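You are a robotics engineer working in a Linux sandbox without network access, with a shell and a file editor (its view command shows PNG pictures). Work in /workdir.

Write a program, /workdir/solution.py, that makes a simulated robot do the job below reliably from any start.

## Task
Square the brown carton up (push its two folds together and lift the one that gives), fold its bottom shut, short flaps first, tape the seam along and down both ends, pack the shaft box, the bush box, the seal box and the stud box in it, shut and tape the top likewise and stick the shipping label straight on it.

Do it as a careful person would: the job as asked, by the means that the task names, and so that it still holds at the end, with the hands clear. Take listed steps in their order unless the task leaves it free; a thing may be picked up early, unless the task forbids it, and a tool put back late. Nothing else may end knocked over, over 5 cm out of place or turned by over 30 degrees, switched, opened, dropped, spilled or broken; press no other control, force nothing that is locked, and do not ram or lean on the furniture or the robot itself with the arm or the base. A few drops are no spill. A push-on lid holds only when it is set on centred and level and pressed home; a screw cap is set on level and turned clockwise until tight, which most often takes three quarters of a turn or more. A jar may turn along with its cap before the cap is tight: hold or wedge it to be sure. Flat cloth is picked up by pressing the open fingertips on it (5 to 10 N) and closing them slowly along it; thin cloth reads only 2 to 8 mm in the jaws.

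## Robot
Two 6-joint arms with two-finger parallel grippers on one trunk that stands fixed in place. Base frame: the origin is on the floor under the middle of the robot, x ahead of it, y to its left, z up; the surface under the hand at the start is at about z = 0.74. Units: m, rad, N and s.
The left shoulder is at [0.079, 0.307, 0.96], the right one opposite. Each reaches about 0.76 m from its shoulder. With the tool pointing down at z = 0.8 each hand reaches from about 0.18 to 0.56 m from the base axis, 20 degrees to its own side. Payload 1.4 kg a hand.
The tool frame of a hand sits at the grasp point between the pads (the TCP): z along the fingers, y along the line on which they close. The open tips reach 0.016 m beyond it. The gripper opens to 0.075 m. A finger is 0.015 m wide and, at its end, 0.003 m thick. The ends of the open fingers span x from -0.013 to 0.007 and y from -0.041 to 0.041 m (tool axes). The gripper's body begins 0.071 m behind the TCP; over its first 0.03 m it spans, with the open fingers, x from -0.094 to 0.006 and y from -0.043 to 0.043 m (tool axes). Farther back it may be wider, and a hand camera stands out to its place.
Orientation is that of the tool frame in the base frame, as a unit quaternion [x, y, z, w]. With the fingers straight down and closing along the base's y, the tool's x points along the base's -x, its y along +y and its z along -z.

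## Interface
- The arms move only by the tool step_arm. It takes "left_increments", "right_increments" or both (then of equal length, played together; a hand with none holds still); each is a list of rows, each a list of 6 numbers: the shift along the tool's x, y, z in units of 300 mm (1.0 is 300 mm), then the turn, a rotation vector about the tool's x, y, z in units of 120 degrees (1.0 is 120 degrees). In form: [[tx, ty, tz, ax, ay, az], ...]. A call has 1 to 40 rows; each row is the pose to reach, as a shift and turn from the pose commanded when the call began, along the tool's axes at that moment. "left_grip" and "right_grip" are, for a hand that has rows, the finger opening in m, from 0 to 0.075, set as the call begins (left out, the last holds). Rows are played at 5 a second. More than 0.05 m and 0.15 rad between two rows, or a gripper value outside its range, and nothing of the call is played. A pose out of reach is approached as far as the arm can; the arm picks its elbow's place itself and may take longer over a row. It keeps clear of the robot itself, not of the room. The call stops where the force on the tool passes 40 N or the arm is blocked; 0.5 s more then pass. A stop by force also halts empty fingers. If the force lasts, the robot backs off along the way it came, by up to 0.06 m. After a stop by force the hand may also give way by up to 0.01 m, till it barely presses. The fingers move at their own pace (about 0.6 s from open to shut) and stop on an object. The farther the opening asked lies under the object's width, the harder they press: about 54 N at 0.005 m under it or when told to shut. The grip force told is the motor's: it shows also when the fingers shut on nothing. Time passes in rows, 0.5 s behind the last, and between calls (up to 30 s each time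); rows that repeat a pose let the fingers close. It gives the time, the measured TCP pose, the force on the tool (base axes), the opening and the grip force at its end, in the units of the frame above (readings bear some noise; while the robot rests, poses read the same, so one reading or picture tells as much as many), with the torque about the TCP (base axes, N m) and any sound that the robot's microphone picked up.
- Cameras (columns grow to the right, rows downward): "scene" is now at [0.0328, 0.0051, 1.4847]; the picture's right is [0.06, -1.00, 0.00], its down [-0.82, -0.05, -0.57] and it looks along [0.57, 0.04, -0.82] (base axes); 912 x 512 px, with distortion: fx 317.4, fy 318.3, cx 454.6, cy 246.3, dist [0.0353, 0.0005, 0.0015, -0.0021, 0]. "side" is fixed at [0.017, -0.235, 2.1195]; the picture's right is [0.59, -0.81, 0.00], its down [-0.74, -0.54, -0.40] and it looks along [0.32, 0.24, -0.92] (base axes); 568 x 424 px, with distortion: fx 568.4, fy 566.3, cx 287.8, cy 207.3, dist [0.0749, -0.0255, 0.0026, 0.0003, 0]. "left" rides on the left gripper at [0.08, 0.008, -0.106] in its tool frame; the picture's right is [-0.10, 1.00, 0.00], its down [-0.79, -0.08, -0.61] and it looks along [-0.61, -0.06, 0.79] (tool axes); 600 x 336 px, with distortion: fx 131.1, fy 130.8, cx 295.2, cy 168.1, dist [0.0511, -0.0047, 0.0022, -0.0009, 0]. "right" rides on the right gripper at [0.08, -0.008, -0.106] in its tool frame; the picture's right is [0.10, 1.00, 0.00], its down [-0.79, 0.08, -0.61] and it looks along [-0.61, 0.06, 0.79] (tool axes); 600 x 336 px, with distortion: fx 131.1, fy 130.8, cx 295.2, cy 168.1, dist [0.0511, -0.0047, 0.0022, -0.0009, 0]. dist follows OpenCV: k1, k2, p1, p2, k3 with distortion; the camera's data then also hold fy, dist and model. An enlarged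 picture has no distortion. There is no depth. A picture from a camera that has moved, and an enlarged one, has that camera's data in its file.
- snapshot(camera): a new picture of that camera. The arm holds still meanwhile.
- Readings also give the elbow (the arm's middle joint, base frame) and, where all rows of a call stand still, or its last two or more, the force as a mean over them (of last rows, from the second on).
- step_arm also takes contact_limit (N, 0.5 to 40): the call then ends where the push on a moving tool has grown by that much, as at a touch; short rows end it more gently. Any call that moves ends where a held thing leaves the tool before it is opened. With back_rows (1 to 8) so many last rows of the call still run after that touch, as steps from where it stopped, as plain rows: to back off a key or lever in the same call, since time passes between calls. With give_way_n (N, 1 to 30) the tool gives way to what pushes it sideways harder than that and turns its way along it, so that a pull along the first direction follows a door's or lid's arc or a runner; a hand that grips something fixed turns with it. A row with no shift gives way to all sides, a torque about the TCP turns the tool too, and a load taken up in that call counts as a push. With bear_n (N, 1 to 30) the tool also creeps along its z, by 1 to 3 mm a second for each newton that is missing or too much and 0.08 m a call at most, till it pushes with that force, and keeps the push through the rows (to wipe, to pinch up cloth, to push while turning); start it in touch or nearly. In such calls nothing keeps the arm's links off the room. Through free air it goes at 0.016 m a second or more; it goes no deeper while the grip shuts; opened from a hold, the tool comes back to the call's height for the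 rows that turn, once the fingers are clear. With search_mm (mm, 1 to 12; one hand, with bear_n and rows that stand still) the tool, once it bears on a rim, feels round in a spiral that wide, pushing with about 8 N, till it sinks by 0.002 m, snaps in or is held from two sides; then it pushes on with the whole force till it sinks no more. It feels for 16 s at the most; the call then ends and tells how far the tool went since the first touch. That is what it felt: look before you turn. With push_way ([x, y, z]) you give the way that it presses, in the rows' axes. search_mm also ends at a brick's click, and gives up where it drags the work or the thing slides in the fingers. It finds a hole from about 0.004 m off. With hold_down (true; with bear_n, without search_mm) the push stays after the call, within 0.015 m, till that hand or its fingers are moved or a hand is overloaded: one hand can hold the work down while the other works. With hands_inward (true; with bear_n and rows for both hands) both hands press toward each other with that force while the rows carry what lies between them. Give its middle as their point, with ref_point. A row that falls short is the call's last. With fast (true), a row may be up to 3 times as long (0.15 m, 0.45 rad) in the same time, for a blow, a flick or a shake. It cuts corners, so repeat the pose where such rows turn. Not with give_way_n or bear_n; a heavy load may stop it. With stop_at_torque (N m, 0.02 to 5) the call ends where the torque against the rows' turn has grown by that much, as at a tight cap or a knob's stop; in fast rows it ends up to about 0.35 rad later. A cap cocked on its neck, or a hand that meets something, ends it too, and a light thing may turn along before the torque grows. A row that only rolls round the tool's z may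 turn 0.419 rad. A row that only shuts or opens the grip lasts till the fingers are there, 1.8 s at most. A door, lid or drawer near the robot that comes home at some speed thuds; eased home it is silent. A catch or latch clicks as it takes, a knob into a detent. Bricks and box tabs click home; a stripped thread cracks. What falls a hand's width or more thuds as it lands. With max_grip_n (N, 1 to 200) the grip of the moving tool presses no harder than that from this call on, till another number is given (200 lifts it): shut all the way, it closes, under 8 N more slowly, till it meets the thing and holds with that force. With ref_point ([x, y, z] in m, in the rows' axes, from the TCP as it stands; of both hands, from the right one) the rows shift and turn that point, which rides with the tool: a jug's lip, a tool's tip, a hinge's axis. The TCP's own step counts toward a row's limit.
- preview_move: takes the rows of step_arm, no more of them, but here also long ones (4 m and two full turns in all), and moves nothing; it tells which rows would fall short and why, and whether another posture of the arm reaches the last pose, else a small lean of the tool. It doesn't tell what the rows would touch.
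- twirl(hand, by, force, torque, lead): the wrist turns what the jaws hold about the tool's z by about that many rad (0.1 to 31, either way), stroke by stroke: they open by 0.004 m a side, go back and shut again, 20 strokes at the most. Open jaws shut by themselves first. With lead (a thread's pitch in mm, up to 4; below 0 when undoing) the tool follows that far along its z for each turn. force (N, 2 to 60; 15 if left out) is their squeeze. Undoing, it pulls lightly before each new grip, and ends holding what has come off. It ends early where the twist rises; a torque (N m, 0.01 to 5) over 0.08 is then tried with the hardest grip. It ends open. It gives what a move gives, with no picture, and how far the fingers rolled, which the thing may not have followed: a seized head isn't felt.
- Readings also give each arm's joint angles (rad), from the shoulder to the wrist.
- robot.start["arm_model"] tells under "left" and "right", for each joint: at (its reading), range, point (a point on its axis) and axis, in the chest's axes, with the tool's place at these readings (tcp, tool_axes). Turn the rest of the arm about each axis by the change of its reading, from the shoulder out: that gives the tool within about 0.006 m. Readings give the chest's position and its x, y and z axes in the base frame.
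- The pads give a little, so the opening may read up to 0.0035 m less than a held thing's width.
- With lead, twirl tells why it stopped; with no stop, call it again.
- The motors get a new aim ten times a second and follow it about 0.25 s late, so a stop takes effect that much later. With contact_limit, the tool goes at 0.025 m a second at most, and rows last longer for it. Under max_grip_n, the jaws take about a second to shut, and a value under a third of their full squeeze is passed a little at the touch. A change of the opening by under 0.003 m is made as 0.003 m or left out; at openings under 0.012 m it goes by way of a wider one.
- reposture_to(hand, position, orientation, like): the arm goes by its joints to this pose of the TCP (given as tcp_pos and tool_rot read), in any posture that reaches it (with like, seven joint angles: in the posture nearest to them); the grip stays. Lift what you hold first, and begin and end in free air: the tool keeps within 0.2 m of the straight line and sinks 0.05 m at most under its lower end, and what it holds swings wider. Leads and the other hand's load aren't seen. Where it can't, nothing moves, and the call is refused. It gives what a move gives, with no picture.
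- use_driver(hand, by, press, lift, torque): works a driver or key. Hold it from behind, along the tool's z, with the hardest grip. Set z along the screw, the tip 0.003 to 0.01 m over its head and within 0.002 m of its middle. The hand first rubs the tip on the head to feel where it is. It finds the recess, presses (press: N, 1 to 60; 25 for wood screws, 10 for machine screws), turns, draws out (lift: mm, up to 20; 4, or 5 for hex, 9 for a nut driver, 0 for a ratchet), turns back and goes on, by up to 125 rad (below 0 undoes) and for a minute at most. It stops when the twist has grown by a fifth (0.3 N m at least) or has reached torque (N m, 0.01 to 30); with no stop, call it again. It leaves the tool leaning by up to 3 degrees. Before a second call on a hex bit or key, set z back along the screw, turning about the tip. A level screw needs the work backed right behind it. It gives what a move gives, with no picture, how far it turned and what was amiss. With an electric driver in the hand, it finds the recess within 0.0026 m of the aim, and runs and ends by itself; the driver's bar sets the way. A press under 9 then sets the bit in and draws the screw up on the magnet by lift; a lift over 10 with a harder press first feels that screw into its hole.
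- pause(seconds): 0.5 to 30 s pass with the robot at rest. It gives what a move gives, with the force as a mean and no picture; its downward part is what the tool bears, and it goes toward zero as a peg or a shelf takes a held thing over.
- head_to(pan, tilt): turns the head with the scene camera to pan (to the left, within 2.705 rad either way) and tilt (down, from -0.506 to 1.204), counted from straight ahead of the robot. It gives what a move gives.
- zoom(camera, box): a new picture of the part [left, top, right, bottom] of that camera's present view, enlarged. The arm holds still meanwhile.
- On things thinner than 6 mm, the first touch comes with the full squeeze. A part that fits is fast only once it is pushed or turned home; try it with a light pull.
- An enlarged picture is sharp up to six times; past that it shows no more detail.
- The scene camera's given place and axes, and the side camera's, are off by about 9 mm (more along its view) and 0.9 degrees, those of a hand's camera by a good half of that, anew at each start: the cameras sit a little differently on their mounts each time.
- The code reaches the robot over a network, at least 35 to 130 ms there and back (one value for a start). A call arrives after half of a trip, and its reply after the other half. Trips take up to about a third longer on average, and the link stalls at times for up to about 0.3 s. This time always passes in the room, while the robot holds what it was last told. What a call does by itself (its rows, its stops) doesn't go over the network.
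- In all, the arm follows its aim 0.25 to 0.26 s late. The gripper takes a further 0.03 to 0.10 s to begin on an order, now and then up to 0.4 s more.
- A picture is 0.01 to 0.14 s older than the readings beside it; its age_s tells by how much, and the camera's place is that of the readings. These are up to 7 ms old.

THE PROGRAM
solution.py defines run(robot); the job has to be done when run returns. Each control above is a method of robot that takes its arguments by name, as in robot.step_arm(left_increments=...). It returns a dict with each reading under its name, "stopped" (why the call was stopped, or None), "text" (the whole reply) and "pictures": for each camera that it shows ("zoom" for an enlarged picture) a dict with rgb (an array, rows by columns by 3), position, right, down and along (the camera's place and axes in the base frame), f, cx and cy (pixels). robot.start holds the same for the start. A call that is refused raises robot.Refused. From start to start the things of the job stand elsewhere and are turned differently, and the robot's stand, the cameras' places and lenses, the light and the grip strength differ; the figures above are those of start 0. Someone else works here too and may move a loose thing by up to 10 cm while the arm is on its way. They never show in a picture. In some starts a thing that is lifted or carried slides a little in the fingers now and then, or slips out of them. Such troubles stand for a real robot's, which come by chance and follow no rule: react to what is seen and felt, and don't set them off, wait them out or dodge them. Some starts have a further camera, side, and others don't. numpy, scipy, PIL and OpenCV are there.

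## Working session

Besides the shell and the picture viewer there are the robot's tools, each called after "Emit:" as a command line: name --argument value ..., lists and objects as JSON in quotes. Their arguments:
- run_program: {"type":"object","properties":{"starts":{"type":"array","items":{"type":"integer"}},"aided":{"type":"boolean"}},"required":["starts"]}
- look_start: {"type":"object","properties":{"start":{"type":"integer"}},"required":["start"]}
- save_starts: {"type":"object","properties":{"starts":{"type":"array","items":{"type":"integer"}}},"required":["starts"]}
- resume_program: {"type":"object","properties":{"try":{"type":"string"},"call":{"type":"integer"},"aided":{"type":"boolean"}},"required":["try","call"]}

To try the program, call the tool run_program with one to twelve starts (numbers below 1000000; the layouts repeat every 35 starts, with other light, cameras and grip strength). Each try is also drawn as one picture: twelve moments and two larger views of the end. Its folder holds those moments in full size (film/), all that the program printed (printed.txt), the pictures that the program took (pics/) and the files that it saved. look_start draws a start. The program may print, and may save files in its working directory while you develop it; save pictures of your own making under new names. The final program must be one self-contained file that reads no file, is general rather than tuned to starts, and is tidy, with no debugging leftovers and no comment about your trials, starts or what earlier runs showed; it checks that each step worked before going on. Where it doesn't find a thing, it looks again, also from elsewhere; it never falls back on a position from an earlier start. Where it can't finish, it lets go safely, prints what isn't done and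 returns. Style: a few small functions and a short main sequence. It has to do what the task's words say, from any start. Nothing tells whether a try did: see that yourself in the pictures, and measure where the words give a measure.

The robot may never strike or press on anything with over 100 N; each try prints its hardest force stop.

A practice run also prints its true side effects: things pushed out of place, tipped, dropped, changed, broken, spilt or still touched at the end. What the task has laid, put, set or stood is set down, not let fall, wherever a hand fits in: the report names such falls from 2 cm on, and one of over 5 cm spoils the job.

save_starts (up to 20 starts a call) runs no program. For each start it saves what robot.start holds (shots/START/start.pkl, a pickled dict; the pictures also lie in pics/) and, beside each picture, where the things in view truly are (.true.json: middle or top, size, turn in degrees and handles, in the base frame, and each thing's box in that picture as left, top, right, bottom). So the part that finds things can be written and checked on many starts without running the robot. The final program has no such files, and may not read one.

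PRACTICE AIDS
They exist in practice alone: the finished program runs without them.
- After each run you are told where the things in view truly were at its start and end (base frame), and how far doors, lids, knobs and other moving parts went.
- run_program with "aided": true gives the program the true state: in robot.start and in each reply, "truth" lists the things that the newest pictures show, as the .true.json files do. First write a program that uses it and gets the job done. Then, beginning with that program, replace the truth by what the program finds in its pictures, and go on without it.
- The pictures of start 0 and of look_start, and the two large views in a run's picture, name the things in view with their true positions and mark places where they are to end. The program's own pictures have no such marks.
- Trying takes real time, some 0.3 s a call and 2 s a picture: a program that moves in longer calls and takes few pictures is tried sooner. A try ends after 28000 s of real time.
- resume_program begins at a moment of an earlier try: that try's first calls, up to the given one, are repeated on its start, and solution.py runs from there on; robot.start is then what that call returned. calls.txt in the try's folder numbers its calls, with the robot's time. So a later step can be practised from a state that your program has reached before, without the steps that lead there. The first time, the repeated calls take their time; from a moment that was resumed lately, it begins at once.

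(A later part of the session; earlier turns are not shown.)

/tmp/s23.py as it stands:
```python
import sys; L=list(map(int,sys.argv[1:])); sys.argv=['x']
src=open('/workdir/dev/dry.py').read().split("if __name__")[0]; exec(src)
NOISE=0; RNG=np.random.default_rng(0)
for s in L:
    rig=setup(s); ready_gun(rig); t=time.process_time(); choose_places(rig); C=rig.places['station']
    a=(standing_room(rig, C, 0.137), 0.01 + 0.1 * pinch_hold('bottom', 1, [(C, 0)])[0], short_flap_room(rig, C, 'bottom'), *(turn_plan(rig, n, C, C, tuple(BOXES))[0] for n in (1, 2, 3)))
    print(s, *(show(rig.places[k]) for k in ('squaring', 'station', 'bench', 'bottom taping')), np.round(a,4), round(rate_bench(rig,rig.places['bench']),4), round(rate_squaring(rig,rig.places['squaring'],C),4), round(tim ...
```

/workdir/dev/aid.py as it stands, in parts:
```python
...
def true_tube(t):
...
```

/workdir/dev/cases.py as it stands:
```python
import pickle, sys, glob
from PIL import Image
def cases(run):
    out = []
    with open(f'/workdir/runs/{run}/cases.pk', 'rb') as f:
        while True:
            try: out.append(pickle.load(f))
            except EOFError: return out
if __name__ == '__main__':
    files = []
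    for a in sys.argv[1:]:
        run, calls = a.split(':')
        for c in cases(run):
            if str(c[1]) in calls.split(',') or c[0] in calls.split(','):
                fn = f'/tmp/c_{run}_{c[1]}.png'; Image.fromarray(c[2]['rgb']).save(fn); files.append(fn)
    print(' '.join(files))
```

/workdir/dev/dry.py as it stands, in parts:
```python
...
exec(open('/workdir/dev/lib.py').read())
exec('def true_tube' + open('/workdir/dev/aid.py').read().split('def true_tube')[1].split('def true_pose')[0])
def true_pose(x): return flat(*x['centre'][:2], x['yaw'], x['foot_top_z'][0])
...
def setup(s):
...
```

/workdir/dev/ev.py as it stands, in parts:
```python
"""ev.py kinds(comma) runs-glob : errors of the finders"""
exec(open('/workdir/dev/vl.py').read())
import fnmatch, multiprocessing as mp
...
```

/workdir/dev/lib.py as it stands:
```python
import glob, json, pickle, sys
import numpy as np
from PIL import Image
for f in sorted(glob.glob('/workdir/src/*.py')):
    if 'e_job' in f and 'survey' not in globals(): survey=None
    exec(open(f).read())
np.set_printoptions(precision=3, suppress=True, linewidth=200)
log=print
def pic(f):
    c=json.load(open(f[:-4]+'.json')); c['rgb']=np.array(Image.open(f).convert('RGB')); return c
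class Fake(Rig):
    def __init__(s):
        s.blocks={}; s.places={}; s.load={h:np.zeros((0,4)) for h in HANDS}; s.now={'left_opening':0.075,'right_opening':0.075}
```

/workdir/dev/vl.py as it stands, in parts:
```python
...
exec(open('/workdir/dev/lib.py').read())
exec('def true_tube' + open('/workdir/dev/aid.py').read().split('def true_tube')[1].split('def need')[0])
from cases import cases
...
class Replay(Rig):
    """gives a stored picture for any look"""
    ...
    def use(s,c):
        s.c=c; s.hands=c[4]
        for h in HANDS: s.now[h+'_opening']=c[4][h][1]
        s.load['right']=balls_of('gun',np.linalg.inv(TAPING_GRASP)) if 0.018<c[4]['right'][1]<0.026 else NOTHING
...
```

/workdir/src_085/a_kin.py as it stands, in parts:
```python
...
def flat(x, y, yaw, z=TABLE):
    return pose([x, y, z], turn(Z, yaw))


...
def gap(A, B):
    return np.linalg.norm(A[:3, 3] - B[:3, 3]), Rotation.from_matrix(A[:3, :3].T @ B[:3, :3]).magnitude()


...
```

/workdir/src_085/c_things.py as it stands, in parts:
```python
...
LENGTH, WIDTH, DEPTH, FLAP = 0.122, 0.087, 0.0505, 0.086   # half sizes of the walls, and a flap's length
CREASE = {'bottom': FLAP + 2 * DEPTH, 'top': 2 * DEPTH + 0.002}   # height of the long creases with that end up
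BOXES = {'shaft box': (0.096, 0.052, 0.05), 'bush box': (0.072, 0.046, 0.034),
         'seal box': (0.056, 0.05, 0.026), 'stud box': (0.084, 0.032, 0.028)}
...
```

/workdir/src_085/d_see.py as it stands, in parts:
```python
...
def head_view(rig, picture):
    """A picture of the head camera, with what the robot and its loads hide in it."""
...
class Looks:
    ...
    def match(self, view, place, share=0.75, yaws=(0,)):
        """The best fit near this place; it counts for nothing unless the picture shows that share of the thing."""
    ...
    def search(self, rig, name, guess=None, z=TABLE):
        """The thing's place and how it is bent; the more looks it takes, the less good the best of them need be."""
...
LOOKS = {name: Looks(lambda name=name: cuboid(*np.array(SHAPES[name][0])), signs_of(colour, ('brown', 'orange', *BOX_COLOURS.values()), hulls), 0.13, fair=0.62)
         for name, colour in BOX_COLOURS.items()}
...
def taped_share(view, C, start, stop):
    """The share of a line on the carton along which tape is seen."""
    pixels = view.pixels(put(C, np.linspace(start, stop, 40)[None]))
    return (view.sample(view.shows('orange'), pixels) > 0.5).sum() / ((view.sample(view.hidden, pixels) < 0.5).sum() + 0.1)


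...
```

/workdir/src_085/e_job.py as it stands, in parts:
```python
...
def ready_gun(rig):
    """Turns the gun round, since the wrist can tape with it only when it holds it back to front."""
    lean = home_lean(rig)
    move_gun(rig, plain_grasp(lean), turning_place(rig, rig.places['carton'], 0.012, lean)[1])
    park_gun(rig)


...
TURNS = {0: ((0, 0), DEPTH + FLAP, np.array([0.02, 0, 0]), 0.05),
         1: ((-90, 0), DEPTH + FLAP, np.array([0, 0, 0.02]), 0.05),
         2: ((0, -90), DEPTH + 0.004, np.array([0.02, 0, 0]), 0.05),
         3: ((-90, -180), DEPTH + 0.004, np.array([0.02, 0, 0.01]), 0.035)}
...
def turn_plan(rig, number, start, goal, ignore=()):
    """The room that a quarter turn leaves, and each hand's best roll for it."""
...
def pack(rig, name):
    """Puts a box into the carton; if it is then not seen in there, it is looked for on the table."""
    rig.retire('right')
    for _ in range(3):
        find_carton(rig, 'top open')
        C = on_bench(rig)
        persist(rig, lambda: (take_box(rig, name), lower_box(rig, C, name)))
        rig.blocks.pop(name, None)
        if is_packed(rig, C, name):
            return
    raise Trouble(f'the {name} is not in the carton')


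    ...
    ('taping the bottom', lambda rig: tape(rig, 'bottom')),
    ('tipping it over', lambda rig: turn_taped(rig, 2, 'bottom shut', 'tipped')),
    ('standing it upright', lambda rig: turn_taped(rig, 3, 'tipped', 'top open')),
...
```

```bash
cd /workdir; cat > /tmp/h1.py <<'EOF'
import sys
exec(open('/workdir/dev/vl.py').read().replace(".split('def need')[0]", ".split('def true_pose')[0]"))
import re
SEAMS = {'bottom shut': np.array([0, 0, CREASE['bottom'] + 0.003]), 'tipped': np.array([-DEPTH - 0.005, 0, WIDTH])}
for run in sorted(d.split('/')[3] for d in glob.glob('/workdir/runs/08[34]*/cases.pk'))[int(sys.argv[1])::2]:
    o=open(f'/workdir/runs/{run}/o.txt').read()
    m=re.search(r'== 8 .*?call (\d+)',o); e=re.search(r'== 10 .*?call (\d+)',o)
    if not m: continue
    a,b=int(m[1]),int(e[1])+3 if e else 9999; done=set()
    for c in cases(run):
        if c[0].startswith('fit ') and a-3<=c[1]<=b and c[1] not in done and c[0][4:] in ('bottom shut','tipped','top open'):
            done.add(c[1])
            rig=Replay(); rig.use(c); rig.mount, rig.grey = c[6]
            f=true_tube(c[3]); C=flat(*f['c'][:2],np.degrees(np.arctan2(-f['l'][0],f['l'][1])))
            true='tipped' if abs(f['a'][2])<0.5 else 'bottom shut' if f['c'][2]>0.84 else 'top open'
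            v=head_view(rig,c[2]); G=C@flat(0.015,0.01,3,0); out=[]
            for s in ('bottom shut','tipped','top open'):
                r=LOOKS[s].match(v,G,0.3)
                out.append(f"{s[:6]} q{r.quality:.2f} d{1000*gap(r.place,C)[0]:.0f}"+(f" t{taped_share(v,r.place,SEAMS[s]-0.1*Y,SEAMS[s]+0.1*Y):.2f}" if s in SEAMS else ''))
            print(run[4:],c[1],true.upper().ljust(11),*out,sep=' | ',flush=True)
EOF
(python3 /tmp/h1.py 0 > /tmp/h1a.txt 2>&1 &) ; timeout 400 python3 /tmp/h1.py 1 > /tmp/h1b.txt 2>&1; sleep 5; cat /tmp/h1a.txt /tmp/h1b.txt | sort -t'|' -k3,3 -s | cut -c6-
```

```text
71 | 399 | BOTTOM SHUT | bottom q0.89 d1 t1.00 | tipped q0.75 d31 t0.00 | top op q0.56 d3
71 | 401 | BOTTOM SHUT | bottom q0.89 d1 t1.00 | tipped q0.76 d31 t0.00 | top op q0.56 d3
71 | 417 | BOTTOM SHUT | bottom q0.96 d0 t1.00 | tipped q0.78 d31 t0.00 | top op q0.59 d7
71 | 419 | BOTTOM SHUT | bottom q0.92 d1 t1.00 | tipped q0.75 d29 t0.00 | top op q0.60 d7
73 | 332 | BOTTOM SHUT | bottom q0.83 d2 t1.00 | tipped q0.72 d31 t0.00 | top op q0.45 d5
73 | 334 | BOTTOM SHUT | bottom q0.83 d2 t1.00 | tipped q0.71 d31 t0.00 | top op q0.46 d2
73 | 350 | BOTTOM SHUT | bottom q0.90 d1 t1.00 | tipped q0.79 d32 t0.00 | top op q0.51 d9
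73 | 352 | BOTTOM SHUT | bottom q0.92 d2 t1.00 | tipped q0.71 d30 t0.00 | top op q0.56 d3
73 | 354 | BOTTOM SHUT | bottom q0.92 d1 t1.00 | tipped q0.73 d31 t0.00 | top op q0.56 d3
73 | 356 | BOTTOM SHUT | bottom q0.95 d1 t1.00 | tipped q0.76 d31 t0.00 | top op q0.58 d2
86 | 350 | BOTTOM SHUT | bottom q0.87 d2 t1.00 | tipped q0.76 d32 t0.00 | top op q0.48 d4
86 | 352 | BOTTOM SHUT | bottom q0.89 d2 t1.00 | tipped q0.77 d32 t0.00 | top op q0.50 d4
86 | 368 | BOTTOM SHUT | bottom q0.87 d3 t1.00 | tipped q0.72 d30 t0.00 | top op q0.49 d6
86 | 370 | BOTTOM SHUT | bottom q0.87 d2 t1.00 | tipped q0.73 d30 t0.00 | top op q0.51 d5
86 | 372 | BOTTOM SHUT | bottom q0.87 d3 t1.00 | tipped q0.72 d28 t0.00 | top op q0.53 d4
86 | 374 | BOTTOM SHUT | bottom q0.88 d2 t1.00 | tipped q0.76 d28 t0.00 | top op q0.54 d4
90 | 402 | BOTTOM SHUT | bottom q0.88 d2 t1.00 | tipped q0.77 d30 t0.00 | top op q0.53 d4
90 | 404 | BOTTOM SHUT | bottom q0.85 d4 t1.00 | tipped q0.78 d30 t0.00 | top op q0.54 d4
90 | 420 | BOTTOM SHUT | bottom q0.95 d2 t1.00 | tipped q0.81 d31 t0.00 | top op q0.63 d3
90 | 429 | BOTTOM SHUT | bottom q0.97 d2 t1.00 | tipped q0.81 d31 t0.00 | top op q0.57 d10
105 | 392 | BOTTOM SHUT | bottom q0.84 d3 t1.00 | tipped q0.78 d34 t0.00 | top op q0.51 d3
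105 | 394 | BOTTOM SHUT | bottom q0.83 d4 t1.00 | tipped q0.74 d34 t0.00 | top op q0.50 d3
105 | 414 | BOTTOM SHUT | bottom q0.95 d0 t1.00 | tipped q0.81 d30 t0.00 | top op q0.57 d4
105 | 423 | BOTTOM SHUT | bottom q0.95 d1 t1.00 | tipped q0.78 d30 t0.00 | top op q0.36 d51
111 | 377 | BOTTOM SHUT | bottom q0.92 d3 t1.00 | tipped q0.85 d36 t0.00 | top op q0.59 d5
111 | 379 | BOTTOM SHUT | bottom q0.92 d3 t1.00 | tipped q0.83 d36 t0.00 | top op q0.59 d6
111 | 397 | BOTTOM SHUT | bottom q0.97 d1 t1.00 | tipped q0.88 d30 t0.00 | top op q0.57 d8
111 | 399 | BOTTOM SHUT | bottom q0.95 d2 t1.00 | tipped q0.85 d28 t0.00 | top op q0.55 d9
111 | 401 | BOTTOM SHUT | bottom q0.96 d2 t1.00 | tipped q0.85 d28 t0.00 | top op q0.57 d9
111 | 403 | BOTTOM SHUT | bottom q0.96 d3 t1.00 | tipped q0.82 d29 t0.00 | top op q0.58 d9
117 | 376 | BOTTOM SHUT | bottom q0.93 d3 t1.00 | tipped q0.79 d35 t0.00 | top op q0.59 d3
117 | 378 | BOTTOM SHUT | bottom q0.94 d3 t1.00 | tipped q0.79 d35 t0.00 | top op q0.59 d3
117 | 396 | BOTTOM SHUT | bottom q0.95 d1 t1.00 | tipped q0.82 d30 t0.00 | top op q0.61 d4
117 | 408 | BOTTOM SHUT | bottom q0.96 d1 t1.00 | tipped q0.78 d29 t0.00 | top op q0.57 d3
123 | 385 | BOTTOM SHUT | bottom q0.91 d2 t1.00 | tipped q0.78 d34 t0.00 | top op q0.57 d4
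123 | 387 | BOTTOM SHUT | bottom q0.92 d2 t1.00 | tipped q0.82 d34 t0.00 | top op q0.58 d4
123 | 405 | BOTTOM SHUT | bottom q0.87 d1 t1.00 | tipped q0.84 d28 t0.00 | top op q0.52 d9
123 | 407 | BOTTOM SHUT | bottom q0.90 d2 t1.00 | tipped q0.83 d27 t0.00 | top op q0.56 d13
123 | 409 | BOTTOM SHUT | bottom q0.91 d2 t1.00 | tipped q0.81 d27 t0.00 | top op q0.54 d9
123 | 411 | BOTTOM SHUT | bottom q0.92 d2 t1.00 | tipped q0.81 d27 t0.00 | top op q0.52 d10
67 | 384 | BOTTOM SHUT | bottom q0.88 d5 t1.00 | tipped q0.75 d34 t0.00 | top op q0.51 d6
67 | 386 | BOTTOM SHUT | bottom q0.84 d5 t1.00 | tipped q0.74 d35 t0.00 | top op q0.50 d7
67 | 406 | BOTTOM SHUT | bottom q0.86 d2 t1.00 | tipped q0.64 d28 t0.00 | top op q0.46 d12
72 | 387 | BOTTOM SHUT | bottom q0.87 d2 t1.00 | tipped q0.77 d35 t0.00 | top op q0.51 d3
72 | 389 | BOTTOM SHUT | bottom q0.88 d2 t1.00 | tipped q0.75 d35 t0.00 | top op q0.51 d2
72 | 405 | BOTTOM SHUT | bottom q0.90 d2 t0.95 | tipped q0.71 d32 t0.00 | top op q0.44 d49
72 | 414 | BOTTOM SHUT | bottom q0.81 d1 t0.87 | tipped q0.64 d31 t0.00 | top op q0.46 d10
78 | 361 | BOTTOM SHUT | bottom q0.86 d4 t1.00 | tipped q0.72 d36 t0.00 | top op q0.55 d4
78 | 363 | BOTTOM SHUT | bottom q0.85 d4 t1.00 | tipped q0.71 d36 t0.00 | top op q0.55 d4
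78 | 380 | BOTTOM SHUT | bottom q0.86 d3 t1.00 | tipped q0.73 d31 t0.00 | top op q0.64 d2
78 | 389 | BOTTOM SHUT | bottom q0.92 d2 t1.00 | tipped q0.65 d31 t0.00 | top op q0.55 d6
112 | 406 | BOTTOM SHUT | bottom q0.87 d4 t1.00 | tipped q0.74 d37 t0.00 | top op q0.49 d3
112 | 408 | BOTTOM SHUT | bottom q0.85 d4 t1.00 | tipped q0.73 d36 t0.00 | top op q0.49 d4
112 | 424 | BOTTOM SHUT | bottom q0.97 d3 t1.00 | tipped q0.77 d32 t0.00 | top op q0.59 d4
112 | 426 | BOTTOM SHUT | bottom q0.94 d1 t1.00 | tipped q0.73 d30 t0.00 | top op q0.61 d3
112 | 435 | BOTTOM SHUT | bottom q0.89 d2 t1.00 | tipped q0.77 d32 t0.00 | top op q0.54 d9
120 | 456 | BOTTOM SHUT | bottom q0.85 d3 t1.00 | tipped q0.70 d36 t0.00 | top op q0.50 d5
120 | 458 | BOTTOM SHUT | bottom q0.84 d3 t1.00 | tipped q0.70 d35 t0.00 | top op q0.47 d6
120 | 479 | BOTTOM SHUT | bottom q0.93 d1 t1.00 | tipped q0.71 d31 t0.00 | top op q0.53 d6
126 | 336 | BOTTOM SHUT | bottom q0.93 d4 t1.00 | tipped q0.80 d36 t0.00 | top op q0.58 d3
126 | 338 | BOTTOM SHUT | bottom q0.93 d4 t1.00 | tipped q0.80 d36 t0.00 | top op q0.58 d3
126 | 354 | BOTTOM SHUT | bottom q0.96 d2 t1.03 | tipped q0.82 d32 t0.00 | top op q0.61 d4
126 | 364 | BOTTOM SHUT | bottom q0.97 d1 t1.00 | tipped q0.73 d35 t0.00 | top op q0.57 d1
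93 | 391 | BOTTOM SHUT | bottom q0.84 d7 t1.00 | tipped q0.73 d30 t0.00 | top op q0.49 d4
93 | 393 | BOTTOM SHUT | bottom q0.86 d3 t1.00 | tipped q0.73 d30 t0.00 | top op q0.48 d4
93 | 412 | BOTTOM SHUT | bottom q0.91 d1 t1.00 | tipped q0.69 d30 t0.00 | top op q0.49 d12
71 | 433 | TIPPED      | bottom q0.77 d31 t0.00 | tipped q0.86 d3 t1.00 | top op q0.62 d40
71 | 434 | TIPPED      | bottom q0.72 d30 t0.00 | tipped q0.84 d5 t1.00 | top op q0.62 d40
73 | 370 | TIPPED      | bottom q0.78 d29 t0.00 | tipped q0.86 d5 t1.00 | top op q0.59 d39
73 | 371 | TIPPED      | bottom q0.63 d29 t0.00 | tipped q0.83 d5 t1.00 | top op q0.59 d39
86 | 388 | TIPPED      | bottom q0.65 d32 t0.00 | tipped q0.84 d2 t1.00 | top op q0.56 d41
86 | 389 | TIPPED      | bottom q0.60 d36 t0.00 | tipped q0.82 d3 t1.00 | top op q0.55 d42
90 | 443 | TIPPED      | bottom q0.77 d30 t0.00 | tipped q0.82 d4 t1.00 | top op q0.58 d39
90 | 444 | TIPPED      | bottom q0.68 d28 t0.00 | tipped q0.83 d4 t1.00 | top op q0.59 d39
90 | 454 | TIPPED      | bottom q0.75 d28 t0.00 | tipped q0.82 d6 t1.00 | top op q0.59 d39
105 | 452 | TIPPED      | bottom q0.68 d55 t0.00 | tipped q0.92 d85 t0.00 | top op q0.27 d16
105 | 455 | TIPPED      | bottom q0.59 d56 t0.00 | tipped q0.88 d85 t0.00 | top op q0.28 d15
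111 | 417 | TIPPED      | bottom q0.75 d32 t0.00 | tipped q0.92 d5 t1.00 | top op q0.62 d42
111 | 418 | TIPPED      | bottom q0.70 d36 t0.00 | tipped q0.91 d4 t1.00 | top op q0.61 d42
117 | 422 | TIPPED      | bottom q0.72 d33 t0.00 | tipped q0.88 d2 t1.00 | top op q0.61 d41
117 | 423 | TIPPED      | bottom q0.67 d37 t0.00 | tipped q0.86 d2 t1.00 | top op q0.60 d41
123 | 425 | TIPPED      | bottom q0.72 d33 t0.00 | tipped q0.84 d8 t1.00 | top op q0.61 d41
123 | 426 | TIPPED      | bottom q0.68 d37 t0.00 | tipped q0.82 d2 t1.00 | top op q0.61 d42
67 | 420 | TIPPED      | bottom q0.77 d36 t0.00 | tipped q0.84 d4 t1.00 | top op q0.59 d43
67 | 421 | TIPPED      | bottom q0.72 d38 t0.00 | tipped q0.86 d7 t1.00 | top op q0.59 d42
67 | 431 | TIPPED      | bottom q0.68 d36 t0.00 | tipped q0.79 d3 t1.00 | top op q0.59 d43
67 | 443 | TIPPED      | bottom q0.59 d29 t0.00 | tipped q0.77 d3 t1.00 | top op q0.60 d43
67 | 455 | TIPPED      | bottom q0.72 d35 t0.00 | tipped q0.78 d4 t1.00 | top op q0.59 d43
72 | 428 | TIPPED      | bottom q0.75 d29 t0.00 | tipped q0.82 d3 t1.00 | top op q0.57 d40
72 | 429 | TIPPED      | bottom q0.67 d30 t0.00 | tipped q0.80 d3 t1.00 | top op q0.37 d85
78 | 403 | TIPPED      | bottom q0.77 d28 t0.00 | tipped q0.85 d4 t1.00 | top op q0.60 d37
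78 | 404 | TIPPED      | bottom q0.78 d27 t0.00 | tipped q0.84 d4 t1.00 | top op q0.60 d38
112 | 449 | TIPPED      | bottom q0.74 d30 t0.00 | tipped q0.88 d7 t1.00 | top op q0.61 d39
112 | 450 | TIPPED      | bottom q0.61 d29 t0.00 | tipped q0.90 d7 t1.00 | top op q0.62 d39
120 | 493 | TIPPED      | bottom q0.68 d31 t0.00 | tipped q0.84 d5 t1.00 | top op q0.58 d40
120 | 494 | TIPPED      | bottom q0.61 d35 t0.00 | tipped q0.86 d6 t1.00 | top op q0.57 d40
120 | 503 | TIPPED      | bottom q0.73 d31 t0.00 | tipped q0.76 d5 t1.00 | top op q0.62 d40
120 | 514 | TIPPED      | bottom q0.55 d27 t0.00 | tipped q0.78 d3 t1.00 | top op q0.55 d42
120 | 516 | TIPPED      | bottom q0.71 d29 t0.00 | tipped q0.80 d5 t1.00 | top op q0.61 d41
126 | 378 | TIPPED      | bottom q0.63 d28 t0.00 | tipped q0.89 d2 t1.00 | top op q0.61 d39
126 | 379 | TIPPED      | bottom q0.61 d29 t0.00 | tipped q0.89 d3 t1.00 | top op q0.60 d39
93 | 426 | TIPPED      | bottom q0.80 d28 t0.00 | tipped q0.82 d7 t1.00 | top op q0.52 d41
93 | 427 | TIPPED      | bottom q0.79 d28 t0.00 | tipped q0.77 d4 t1.00 | top op q0.51 d41
93 | 437 | TIPPED      | bottom q0.79 d27 t0.00 | tipped q0.77 d7 t1.00 | top op q0.57 d42
93 | 449 | TIPPED      | bottom q0.76 d28 t0.00 | tipped q0.78 d1 t1.00 | top op q0.58 d43
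93 | 479 | TIPPED      | bottom q0.62 d56 t0.00 | tipped q0.89 d86 t0.00 | top op q0.44 d49
93 | 482 | TIPPED      | bottom q0.59 d57 t0.00 | tipped q0.89 d86 t0.00 | top op q0.43 d46
71 | 448 | TOP OPEN    | bottom q0.90 d1 t0.47 | tipped q0.73 d30 t0.00 | top op q0.69 d1
71 | 450 | TOP OPEN    | bottom q0.90 d2 t0.37 | tipped q0.73 d31 t0.00 | top op q0.73 d2
73 | 385 | TOP OPEN    | bottom q0.94 d1 t0.27 | tipped q0.76 d30 t0.00 | top op q0.64 d1
73 | 387 | TOP OPEN    | bottom q0.93 d2 t0.22 | tipped q0.76 d32 t0.00 | top op q0.67 d1
86 | 403 | TOP OPEN    | bottom q0.86 d3 t0.00 | tipped q0.70 d27 t0.00 | top op q0.70 d3
86 | 405 | TOP OPEN    | bottom q0.86 d3 t0.00 | tipped q0.70 d28 t0.00 | top op q0.69 d2
90 | 468 | TOP OPEN    | bottom q0.96 d1 t0.07 | tipped q0.81 d33 t0.00 | top op q0.72 d1
90 | 470 | TOP OPEN    | bottom q0.97 d0 t0.02 | tipped q0.79 d30 t0.00 | top op q0.72 d1
105 | 437 | TOP OPEN    | bottom q0.84 d0 t0.22 | tipped q0.79 d28 t0.00 | top op q0.65 d1
105 | 438 | TOP OPEN    | bottom q0.83 d1 t0.27 | tipped q0.77 d29 t0.00 | top op q0.67 d1
111 | 432 | TOP OPEN    | bottom q0.97 d3 t0.02 | tipped q0.80 d28 t0.00 | top op q0.68 d4
111 | 434 | TOP OPEN    | bottom q0.97 d2 t0.00 | tipped q0.79 d31 t0.00 | top op q0.68 d3
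117 | 437 | TOP OPEN    | bottom q0.96 d2 t0.00 | tipped q0.79 d30 t0.00 | top op q0.68 d3
117 | 439 | TOP OPEN    | bottom q0.96 d1 t0.05 | tipped q0.77 d32 t0.07 | top op q0.74 d1
123 | 440 | TOP OPEN    | bottom q0.91 d3 t0.00 | tipped q0.81 d28 t0.00 | top op q0.73 d3
123 | 442 | TOP OPEN    | bottom q0.87 d2 t0.00 | tipped q0.78 d28 t0.00 | top op q0.72 d2
67 | 469 | TOP OPEN    | bottom q0.86 d4 t0.00 | tipped q0.66 d32 t0.00 | top op q0.65 d4
67 | 471 | TOP OPEN    | bottom q0.86 d3 t0.02 | tipped q0.71 d28 t0.00 | top op q0.64 d4
72 | 443 | TOP OPEN    | bottom q0.91 d2 t0.20 | tipped q0.72 d39 t0.00 | top op q0.69 d2
72 | 445 | TOP OPEN    | bottom q0.92 d1 t0.20 | tipped q0.70 d29 t0.00 | top op q0.71 d2
78 | 418 | TOP OPEN    | bottom q0.89 d4 t0.05 | tipped q0.68 d31 t0.00 | top op q0.68 d5
78 | 420 | TOP OPEN    | bottom q0.85 d4 t0.10 | tipped q0.73 d31 t0.00 | top op q0.67 d5
112 | 464 | TOP OPEN    | bottom q0.94 d3 t0.12 | tipped q0.73 d29 t0.00 | top op q0.70 d1
112 | 466 | TOP OPEN    | bottom q0.87 d3 t0.15 | tipped q0.76 d32 t0.00 | top op q0.68 d2
120 | 527 | TOP OPEN    | bottom q0.44 d36 t0.00 | tipped q0.54 d22 t0.00 | top op q0.27 d16
120 | 529 | TOP OPEN    | bottom q0.93 d1 t0.00 | tipped q0.61 d25 t0.00 | top op q0.64 d2
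120 | 531 | TOP OPEN    | bottom q0.91 d2 t0.02 | tipped q0.67 d28 t0.00 | top op q0.68 d2
120 | 541 | TOP OPEN    | bottom q0.93 d2 t0.00 | tipped q0.70 d33 t0.00 | top op q0.63 d5
120 | 543 | TOP OPEN    | bottom q0.92 d2 t0.06 | tipped q0.76 d34 t0.00 | top op q0.68 d1
120 | 557 | TOP OPEN    | bottom q0.86 d3 t0.22 | tipped q0.69 d34 t0.00 | top op q0.64 d1
120 | 560 | TOP OPEN    | bottom q0.87 d4 t0.12 | tipped q0.66 d36 t0.00 | top op q0.64 d1
126 | 393 | TOP OPEN    | bottom q0.91 d3 t0.57 | tipped q0.75 d44 t0.00 | top op q0.72 d2
126 | 395 | TOP OPEN    | bottom q0.90 d3 t0.60 | tipped q0.76 d34 t0.00 | top op q0.72 d3
93 | 461 | TOP OPEN    | bottom q0.59 d24 t0.00 | tipped q0.62 d16 t0.00 | top op q0.33 d23
93 | 463 | TOP OPEN    | bottom q0.70 d9 t0.09 | tipped q0.61 d39 t0.00 | top op q0.54 d4
93 | 465 | TOP OPEN    | bottom q0.75 d10 t0.15 | tipped q0.68 d41 t0.00 | top op q0.65 d4
```

```bash
cd /workdir; sed -i 's/for s in (.bottom shut.,.tipped.,.top open.):/for s in ("bottom shut",):/; s/out.append(f"{s\[:6\]}.*/out.append(" ".join(f"{taped_share(v,r.place,SEAMS[s]+d*X-0.1*Y,SEAMS[s]+d*X+0.1*Y):.2f}" for d in (0,-0.05,0.05)))/' /tmp/h1.py; (python3 /tmp/h1.py 0 > /tmp/h1a.txt 2>&1 &) ; timeout 400 python3 /tmp/h1.py 1 > /tmp/h1b.txt 2>&1; sleep 3; cat /tmp/h1a.txt /tmp/h1b.txt | sort -t'|' -k3,3 -s | cut -c6- | grep -v "1.00 0.00 0.00" | grep -v "| 0.0. "
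```

```text
72 | 405 | BOTTOM SHUT | 0.95 0.00 0.00
72 | 414 | BOTTOM SHUT | 0.87 0.00 0.00
126 | 354 | BOTTOM SHUT | 1.03 0.00 0.00
71 | 448 | TOP OPEN    | 0.47 0.00 0.02
71 | 450 | TOP OPEN    | 0.37 0.00 0.02
73 | 385 | TOP OPEN    | 0.27 0.00 0.00
73 | 387 | TOP OPEN    | 0.22 0.00 0.00
105 | 437 | TOP OPEN    | 0.22 0.00 0.00
105 | 438 | TOP OPEN    | 0.27 0.00 0.00
72 | 443 | TOP OPEN    | 0.20 0.00 0.00
72 | 445 | TOP OPEN    | 0.20 0.00 0.00
78 | 420 | TOP OPEN    | 0.10 0.00 0.00
112 | 464 | TOP OPEN    | 0.12 0.00 0.00
112 | 466 | TOP OPEN    | 0.15 0.00 0.00
120 | 557 | TOP OPEN    | 0.22 0.00 0.00
120 | 560 | TOP OPEN    | 0.12 0.00 0.00
126 | 393 | TOP OPEN    | 0.57 0.00 0.00
126 | 395 | TOP OPEN    | 0.60 0.00 0.00
93 | 465 | TOP OPEN    | 0.15 0.80 0.00
```

```bash
cd /workdir; (python3 /tmp/s23.py 0 2 5 9 11 13 19 22 24 > /tmp/old_a.txt 2>&1 &); python3 /tmp/s23.py 25 27 29 30 31 33 34 23 4 > /tmp/old_b.txt 2>&1; sleep 8; cat /tmp/old_a.txt /tmp/old_b.txt
```

```text
0 (0.37,0.18,11) (0.42,0.11,15) (0.42,0.11,15) (0.45,-0.06,60) [0.068 0.025 0.012 0.007 0.007 0.004] 0.0118 0.0042 26
2 (0.40,0.15,11) (0.44,0.00,0) (0.44,0.00,0) (0.45,-0.06,60) [0.109 0.025 0.012 0.012 0.012 0.01 ] 0.012 0.0121 19
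5 (0.42,0.15,11) (0.48,0.06,8) (0.48,0.06,8) (0.45,-0.06,60) [0.129 0.025 0.006 0.01  0.01  0.01 ] 0.0102 0.0102 19
9 (0.40,0.15,11) (0.44,0.00,0) (0.44,0.00,0) (0.42,-0.09,53) [0.132 0.025 0.012 0.012 0.012 0.01 ] 0.012 0.0121 22
11 (0.39,0.15,11) (0.44,0.00,0) (0.44,0.00,0) (0.42,-0.09,53) [0.132 0.025 0.012 0.012 0.012 0.01 ] 0.012 0.0121 19
13 (0.43,0.16,11) (0.45,0.09,13) (0.45,0.09,13) (0.48,-0.03,67) [0.045 0.025 0.008 0.009 0.009 0.007] 0.0118 0.0082 13
19 (0.40,0.15,11) (0.44,0.00,0) (0.44,0.00,0) (0.42,-0.09,53) [0.071 0.025 0.012 0.012 0.012 0.01 ] 0.012 0.0121 16
22 (0.40,0.15,11) (0.44,0.00,0) (0.44,0.00,0) (0.42,-0.09,53) [0.132 0.025 0.012 0.012 0.012 0.01 ] 0.012 0.0121 19
24 (0.38,0.14,8) (0.47,0.03,4) (0.47,0.03,4) (0.42,-0.09,53) [0.049 0.025 0.012 0.01  0.01  0.01 ] 0.012 0.0088 18
25 (0.40,0.15,11) (0.44,0.00,0) (0.44,0.00,0) (0.42,-0.09,53) [0.083 0.025 0.012 0.012 0.012 0.01 ] 0.012 0.0125 22
27 (0.40,0.15,11) (0.45,0.09,13) (0.45,0.09,13) (0.42,-0.09,53) [0.057 0.025 0.008 0.009 0.009 0.007] 0.0118 0.0121 19
29 (0.40,0.15,11) (0.44,0.00,0) (0.44,0.00,0) (0.45,-0.06,60) [0.109 0.025 0.012 0.012 0.012 0.01 ] 0.012 0.0121 21
30 (0.42,0.15,11) (0.48,0.06,8) (0.48,0.06,8) (0.48,-0.03,67) [0.108 0.025 0.006 0.01  0.01  0.01 ] 0.0102 0.0102 27
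31 (0.38,0.17,17) (0.44,0.00,0) (0.44,0.00,0) (0.42,-0.09,53) [0.063 0.025 0.012 0.012 0.012 0.01 ] 0.012 0.0132 17
33 (0.40,0.15,11) (0.44,0.00,0) (0.44,0.00,0) (0.42,-0.09,53) [0.126 0.025 0.012 0.012 0.012 0.01 ] 0.012 0.0121 18
34 (0.38,0.20,17) (0.40,0.12,18) (0.40,0.12,18) (0.42,-0.06,53) [0.059 0.025 0.012 0.01  0.01  0.004] 0.012 0.0088 19
23 (0.42,0.18,11) (0.41,0.13,15) (0.42,0.08,0) (0.48,-0.03,67) [0.004 0.025 0.012 0.007 0.007 0.004] 0.0119 -0.0 14
4 (0.39,0.15,11) (0.44,0.00,0) (0.44,0.00,0) (0.42,-0.09,53) [0.028 0.025 0.012 0.012 0.012 0.01 ] 0.012 0.0121 14
```

```bash
cd /workdir; cat > /tmp/t5.py <<'EOF'
import sys; sys.argv=['x']
src=open('/workdir/dev/dry.py').read().split("if __name__")[0]; exec(src)
NOISE=0; RNG=np.random.default_rng(0)
rig=setup(2); ready_gun(rig)
S={'2':((.40,.15,11),(.44,0,0)),'0':((.37,.18,11),(.42,.11,15)),'5':((.42,.15,11),(.48,.06,8)),'34':((.38,.2,17),(.40,.12,18)),'23':((.42,.18,11),(.41,.13,15)),'13':((.43,.16,11),(.45,.09,13))}
def tryit(n,grip,op):
    TURNS[n]=(*TURNS[n][:2],np.array(grip),op); out=[]
    for k,(sq,st) in S.items():
        A=flat(*st); r=turn_plan(rig,n,flat(*sq) if n==1 else A,A,tuple(BOXES)+('leaflet',)); out.append(f"{k}:{1000*r[0]:5.1f} {r[1].get('right')},{r[1].get('left')}")
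    print(n,grip,op,*out,sep=' | ',flush=True)
tryit(1,[0,0,.02],.05)
for g in ([-.028,0,.008],[-.028,0,.0],[-.02,0,.008],[-.02,0,.015]): tryit(1,g,.02)
tryit(2,[.02,0,0],.05)
for g in ([.05,0,0],[.04,0,0],[.045,0,.008]): tryit(2,g,0.0)
tryit(3,[.02,0,.01],.035)
for g in ([.034,0,.01],[.03,0,.005],[.03,0,0]): tryit(3,g,0.0)
tryit(0,[.02,0,0],.05); tryit(0,[0,0,0.015],.05); tryit(0,[0,0,0.025],.02); tryit(0,[0.01,0,0.025],.02)
EOF
python3 /tmp/t5.py; grep -n "turn 0\|carton bottom open\|turn 1" runs/084_start139/o.txt | head
```

```text
1 | [0, 0, 0.02] | 0.05 | 2: 12.1 -75,-60 | 0:  4.4 -75,-45 | 5:  9.4 -90,-60 | 34: 11.0 -90,-45 | 23: -2.2 -90,-45 | 13:  7.3 -90,-60
1 | [-0.028, 0, 0.008] | 0.02 | 2:  9.2 -75,-60 | 0:  0.8 -75,-45 | 5:  7.1 -90,-60 | 34:  5.5 -90,-45 | 23: -1.7 -90,-60 | 13: 10.6 -90,-60
1 | [-0.028, 0, 0.0] | 0.02 | 2:  1.2 -75,-60 | 0: -7.4 -75,-60 | 5:  3.3 -90,-60 | 34: -7.4 -90,-45 | 23: -1.4 -90,-60 | 13:  2.6 -90,-60
1 | [-0.02, 0, 0.008] | 0.02 | 2:  9.7 -75,-60 | 0:  2.9 -75,-45 | 5:  8.9 -90,-60 | 34:  5.8 -90,-45 | 23: -3.0 -90,-60 | 13: 10.9 -90,-60
1 | [-0.02, 0, 0.015] | 0.02 | 2: 10.5 -75,-60 | 0:  1.1 -75,-45 | 5:  6.8 -90,-60 | 34:  8.3 -90,-45 | 23: -4.1 -90,-60 | 13:  9.6 -90,-60
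2 | [0.02, 0, 0] | 0.05 | 2: 11.6 -60,-60 | 0:  7.0 -90,-60 | 5:  9.7 -90,-75 | 34: 10.1 -90,-45 | 23:  7.0 -75,-60 | 13:  9.4 -90,-60
2 | [0.05, 0, 0] | 0.0 | 2: 10.5 -75,-75 | 0:  7.0 -90,-60 | 5:-27.0 -75,None | 34:  6.9 -90,-60 | 23:  2.6 -75,-75 | 13:-27.0 -90,None
2 | [0.04, 0, 0] | 0.0 | 2: 10.5 -75,-75 | 0:  7.0 -90,-60 | 5:  9.6 -90,-75 | 34:  7.2 -90,-45 | 23:  4.6 -75,-60 | 13: -5.0 -90,-60
2 | [0.045, 0, 0.008] | 0.0 | 2: 10.4 -75,-75 | 0:  7.0 -90,-60 | 5: -1.8 -90,-75 | 34:  7.0 -90,-60 | 23:  2.4 -75,-75 | 13:-27.0 -90,None
3 | [0.02, 0, 0.01] | 0.035 | 2: 10.3 -75,-75 | 0:  3.9 -75,-60 | 5:  9.5 -90,-75 | 34:  3.9 -90,-60 | 23:  3.9 -75,-60 | 13:  7.3 -90,-75
3 | [0.034, 0, 0.01] | 0.0 | 2: 11.4 -60,-60 | 0:  8.1 -90,-45 | 5: 10.7 -90,-60 | 34:  8.2 -90,-45 | 23:  6.9 -75,-60 | 13:  2.8 -90,-60
3 | [0.03, 0, 0.005] | 0.0 | 2: 11.2 -60,-60 | 0:  6.4 -90,-60 | 5: 10.8 -90,-60 | 34:  5.5 -90,-60 | 23:  3.5 -90,-60 | 13:  9.3 -90,-60
3 | [0.03, 0, 0] | 0.0 | 2:  6.7 -75,-75 | 0:  3.0 -90,-75 | 5:  6.7 -90,-75 | 34:  2.1 -90,-75 | 23:  1.3 -90,-75 | 13:  6.7 -90,-75
0 | [0.02, 0, 0] | 0.05 | 2: 18.1 -75,-75 | 0: 17.5 -90,-75 | 5: 17.6 -90,-75 | 34: 17.7 -90,-60 | 23: 17.5 -90,-90 | 13: 17.7 -90,-60
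0 | [0, 0, 0.015] | 0.05 | 2: 18.2 -75,-75 | 0: 17.8 -75,-75 | 5: 17.6 -90,-75 | 34: 17.7 -90,-60 | 23: 17.5 -90,-90 | 13: 17.7 -90,-60
0 | [0, 0, 0.025] | 0.02 | 2: 18.2 -75,-75 | 0: 17.5 -90,-75 | 5: 17.6 -90,-75 | 34: 17.7 -90,-75 | 23: 17.5 -90,-90 | 13: 17.7 -90,-60
0 | [0.01, 0, 0.025] | 0.02 | 2: 18.1 -75,-75 | 0: 17.5 -90,-75 | 5: 17.6 -90,-75 | 34: 17.7 -90,-75 | 23: 17.5 -90,-90 | 13: 17.7 -90,-75
440:turn 1 0.01489167894365484 {'right': -90, 'left': -60}
451:carton bottom open (0.410 0.123 24) 0.876 83 off [ 2.5 -1.1  0.   1.8] {'far': 0, 'left': 0, 'right': 0} [0, 3, 4, 0] skew -7.4
452:turn 0 -0.045617020383273955 {'right': -90, 'left': -90}
455:carton bottom open (0.409 0.122 24) 0.876 83 off [2.7 0.9 0.  1.6] {'far': 0, 'left': 0, 'near': 0, 'right': 0} [2, 0, 3, 1] skew -7.7
456:turn 0 -0.045231561225676245 {'right': -90, 'left': -90}
459:carton bottom open (0.409 0.122 24) 0.876 83 off [4.  1.2 0.  1.2] {'far': 0, 'left': 0, 'near': 0, 'right': 0} [1, 1, 4, 0] skew -7.4
460:turn 0 -0.043620358105972805 {'right': -90, 'left': -90}
```

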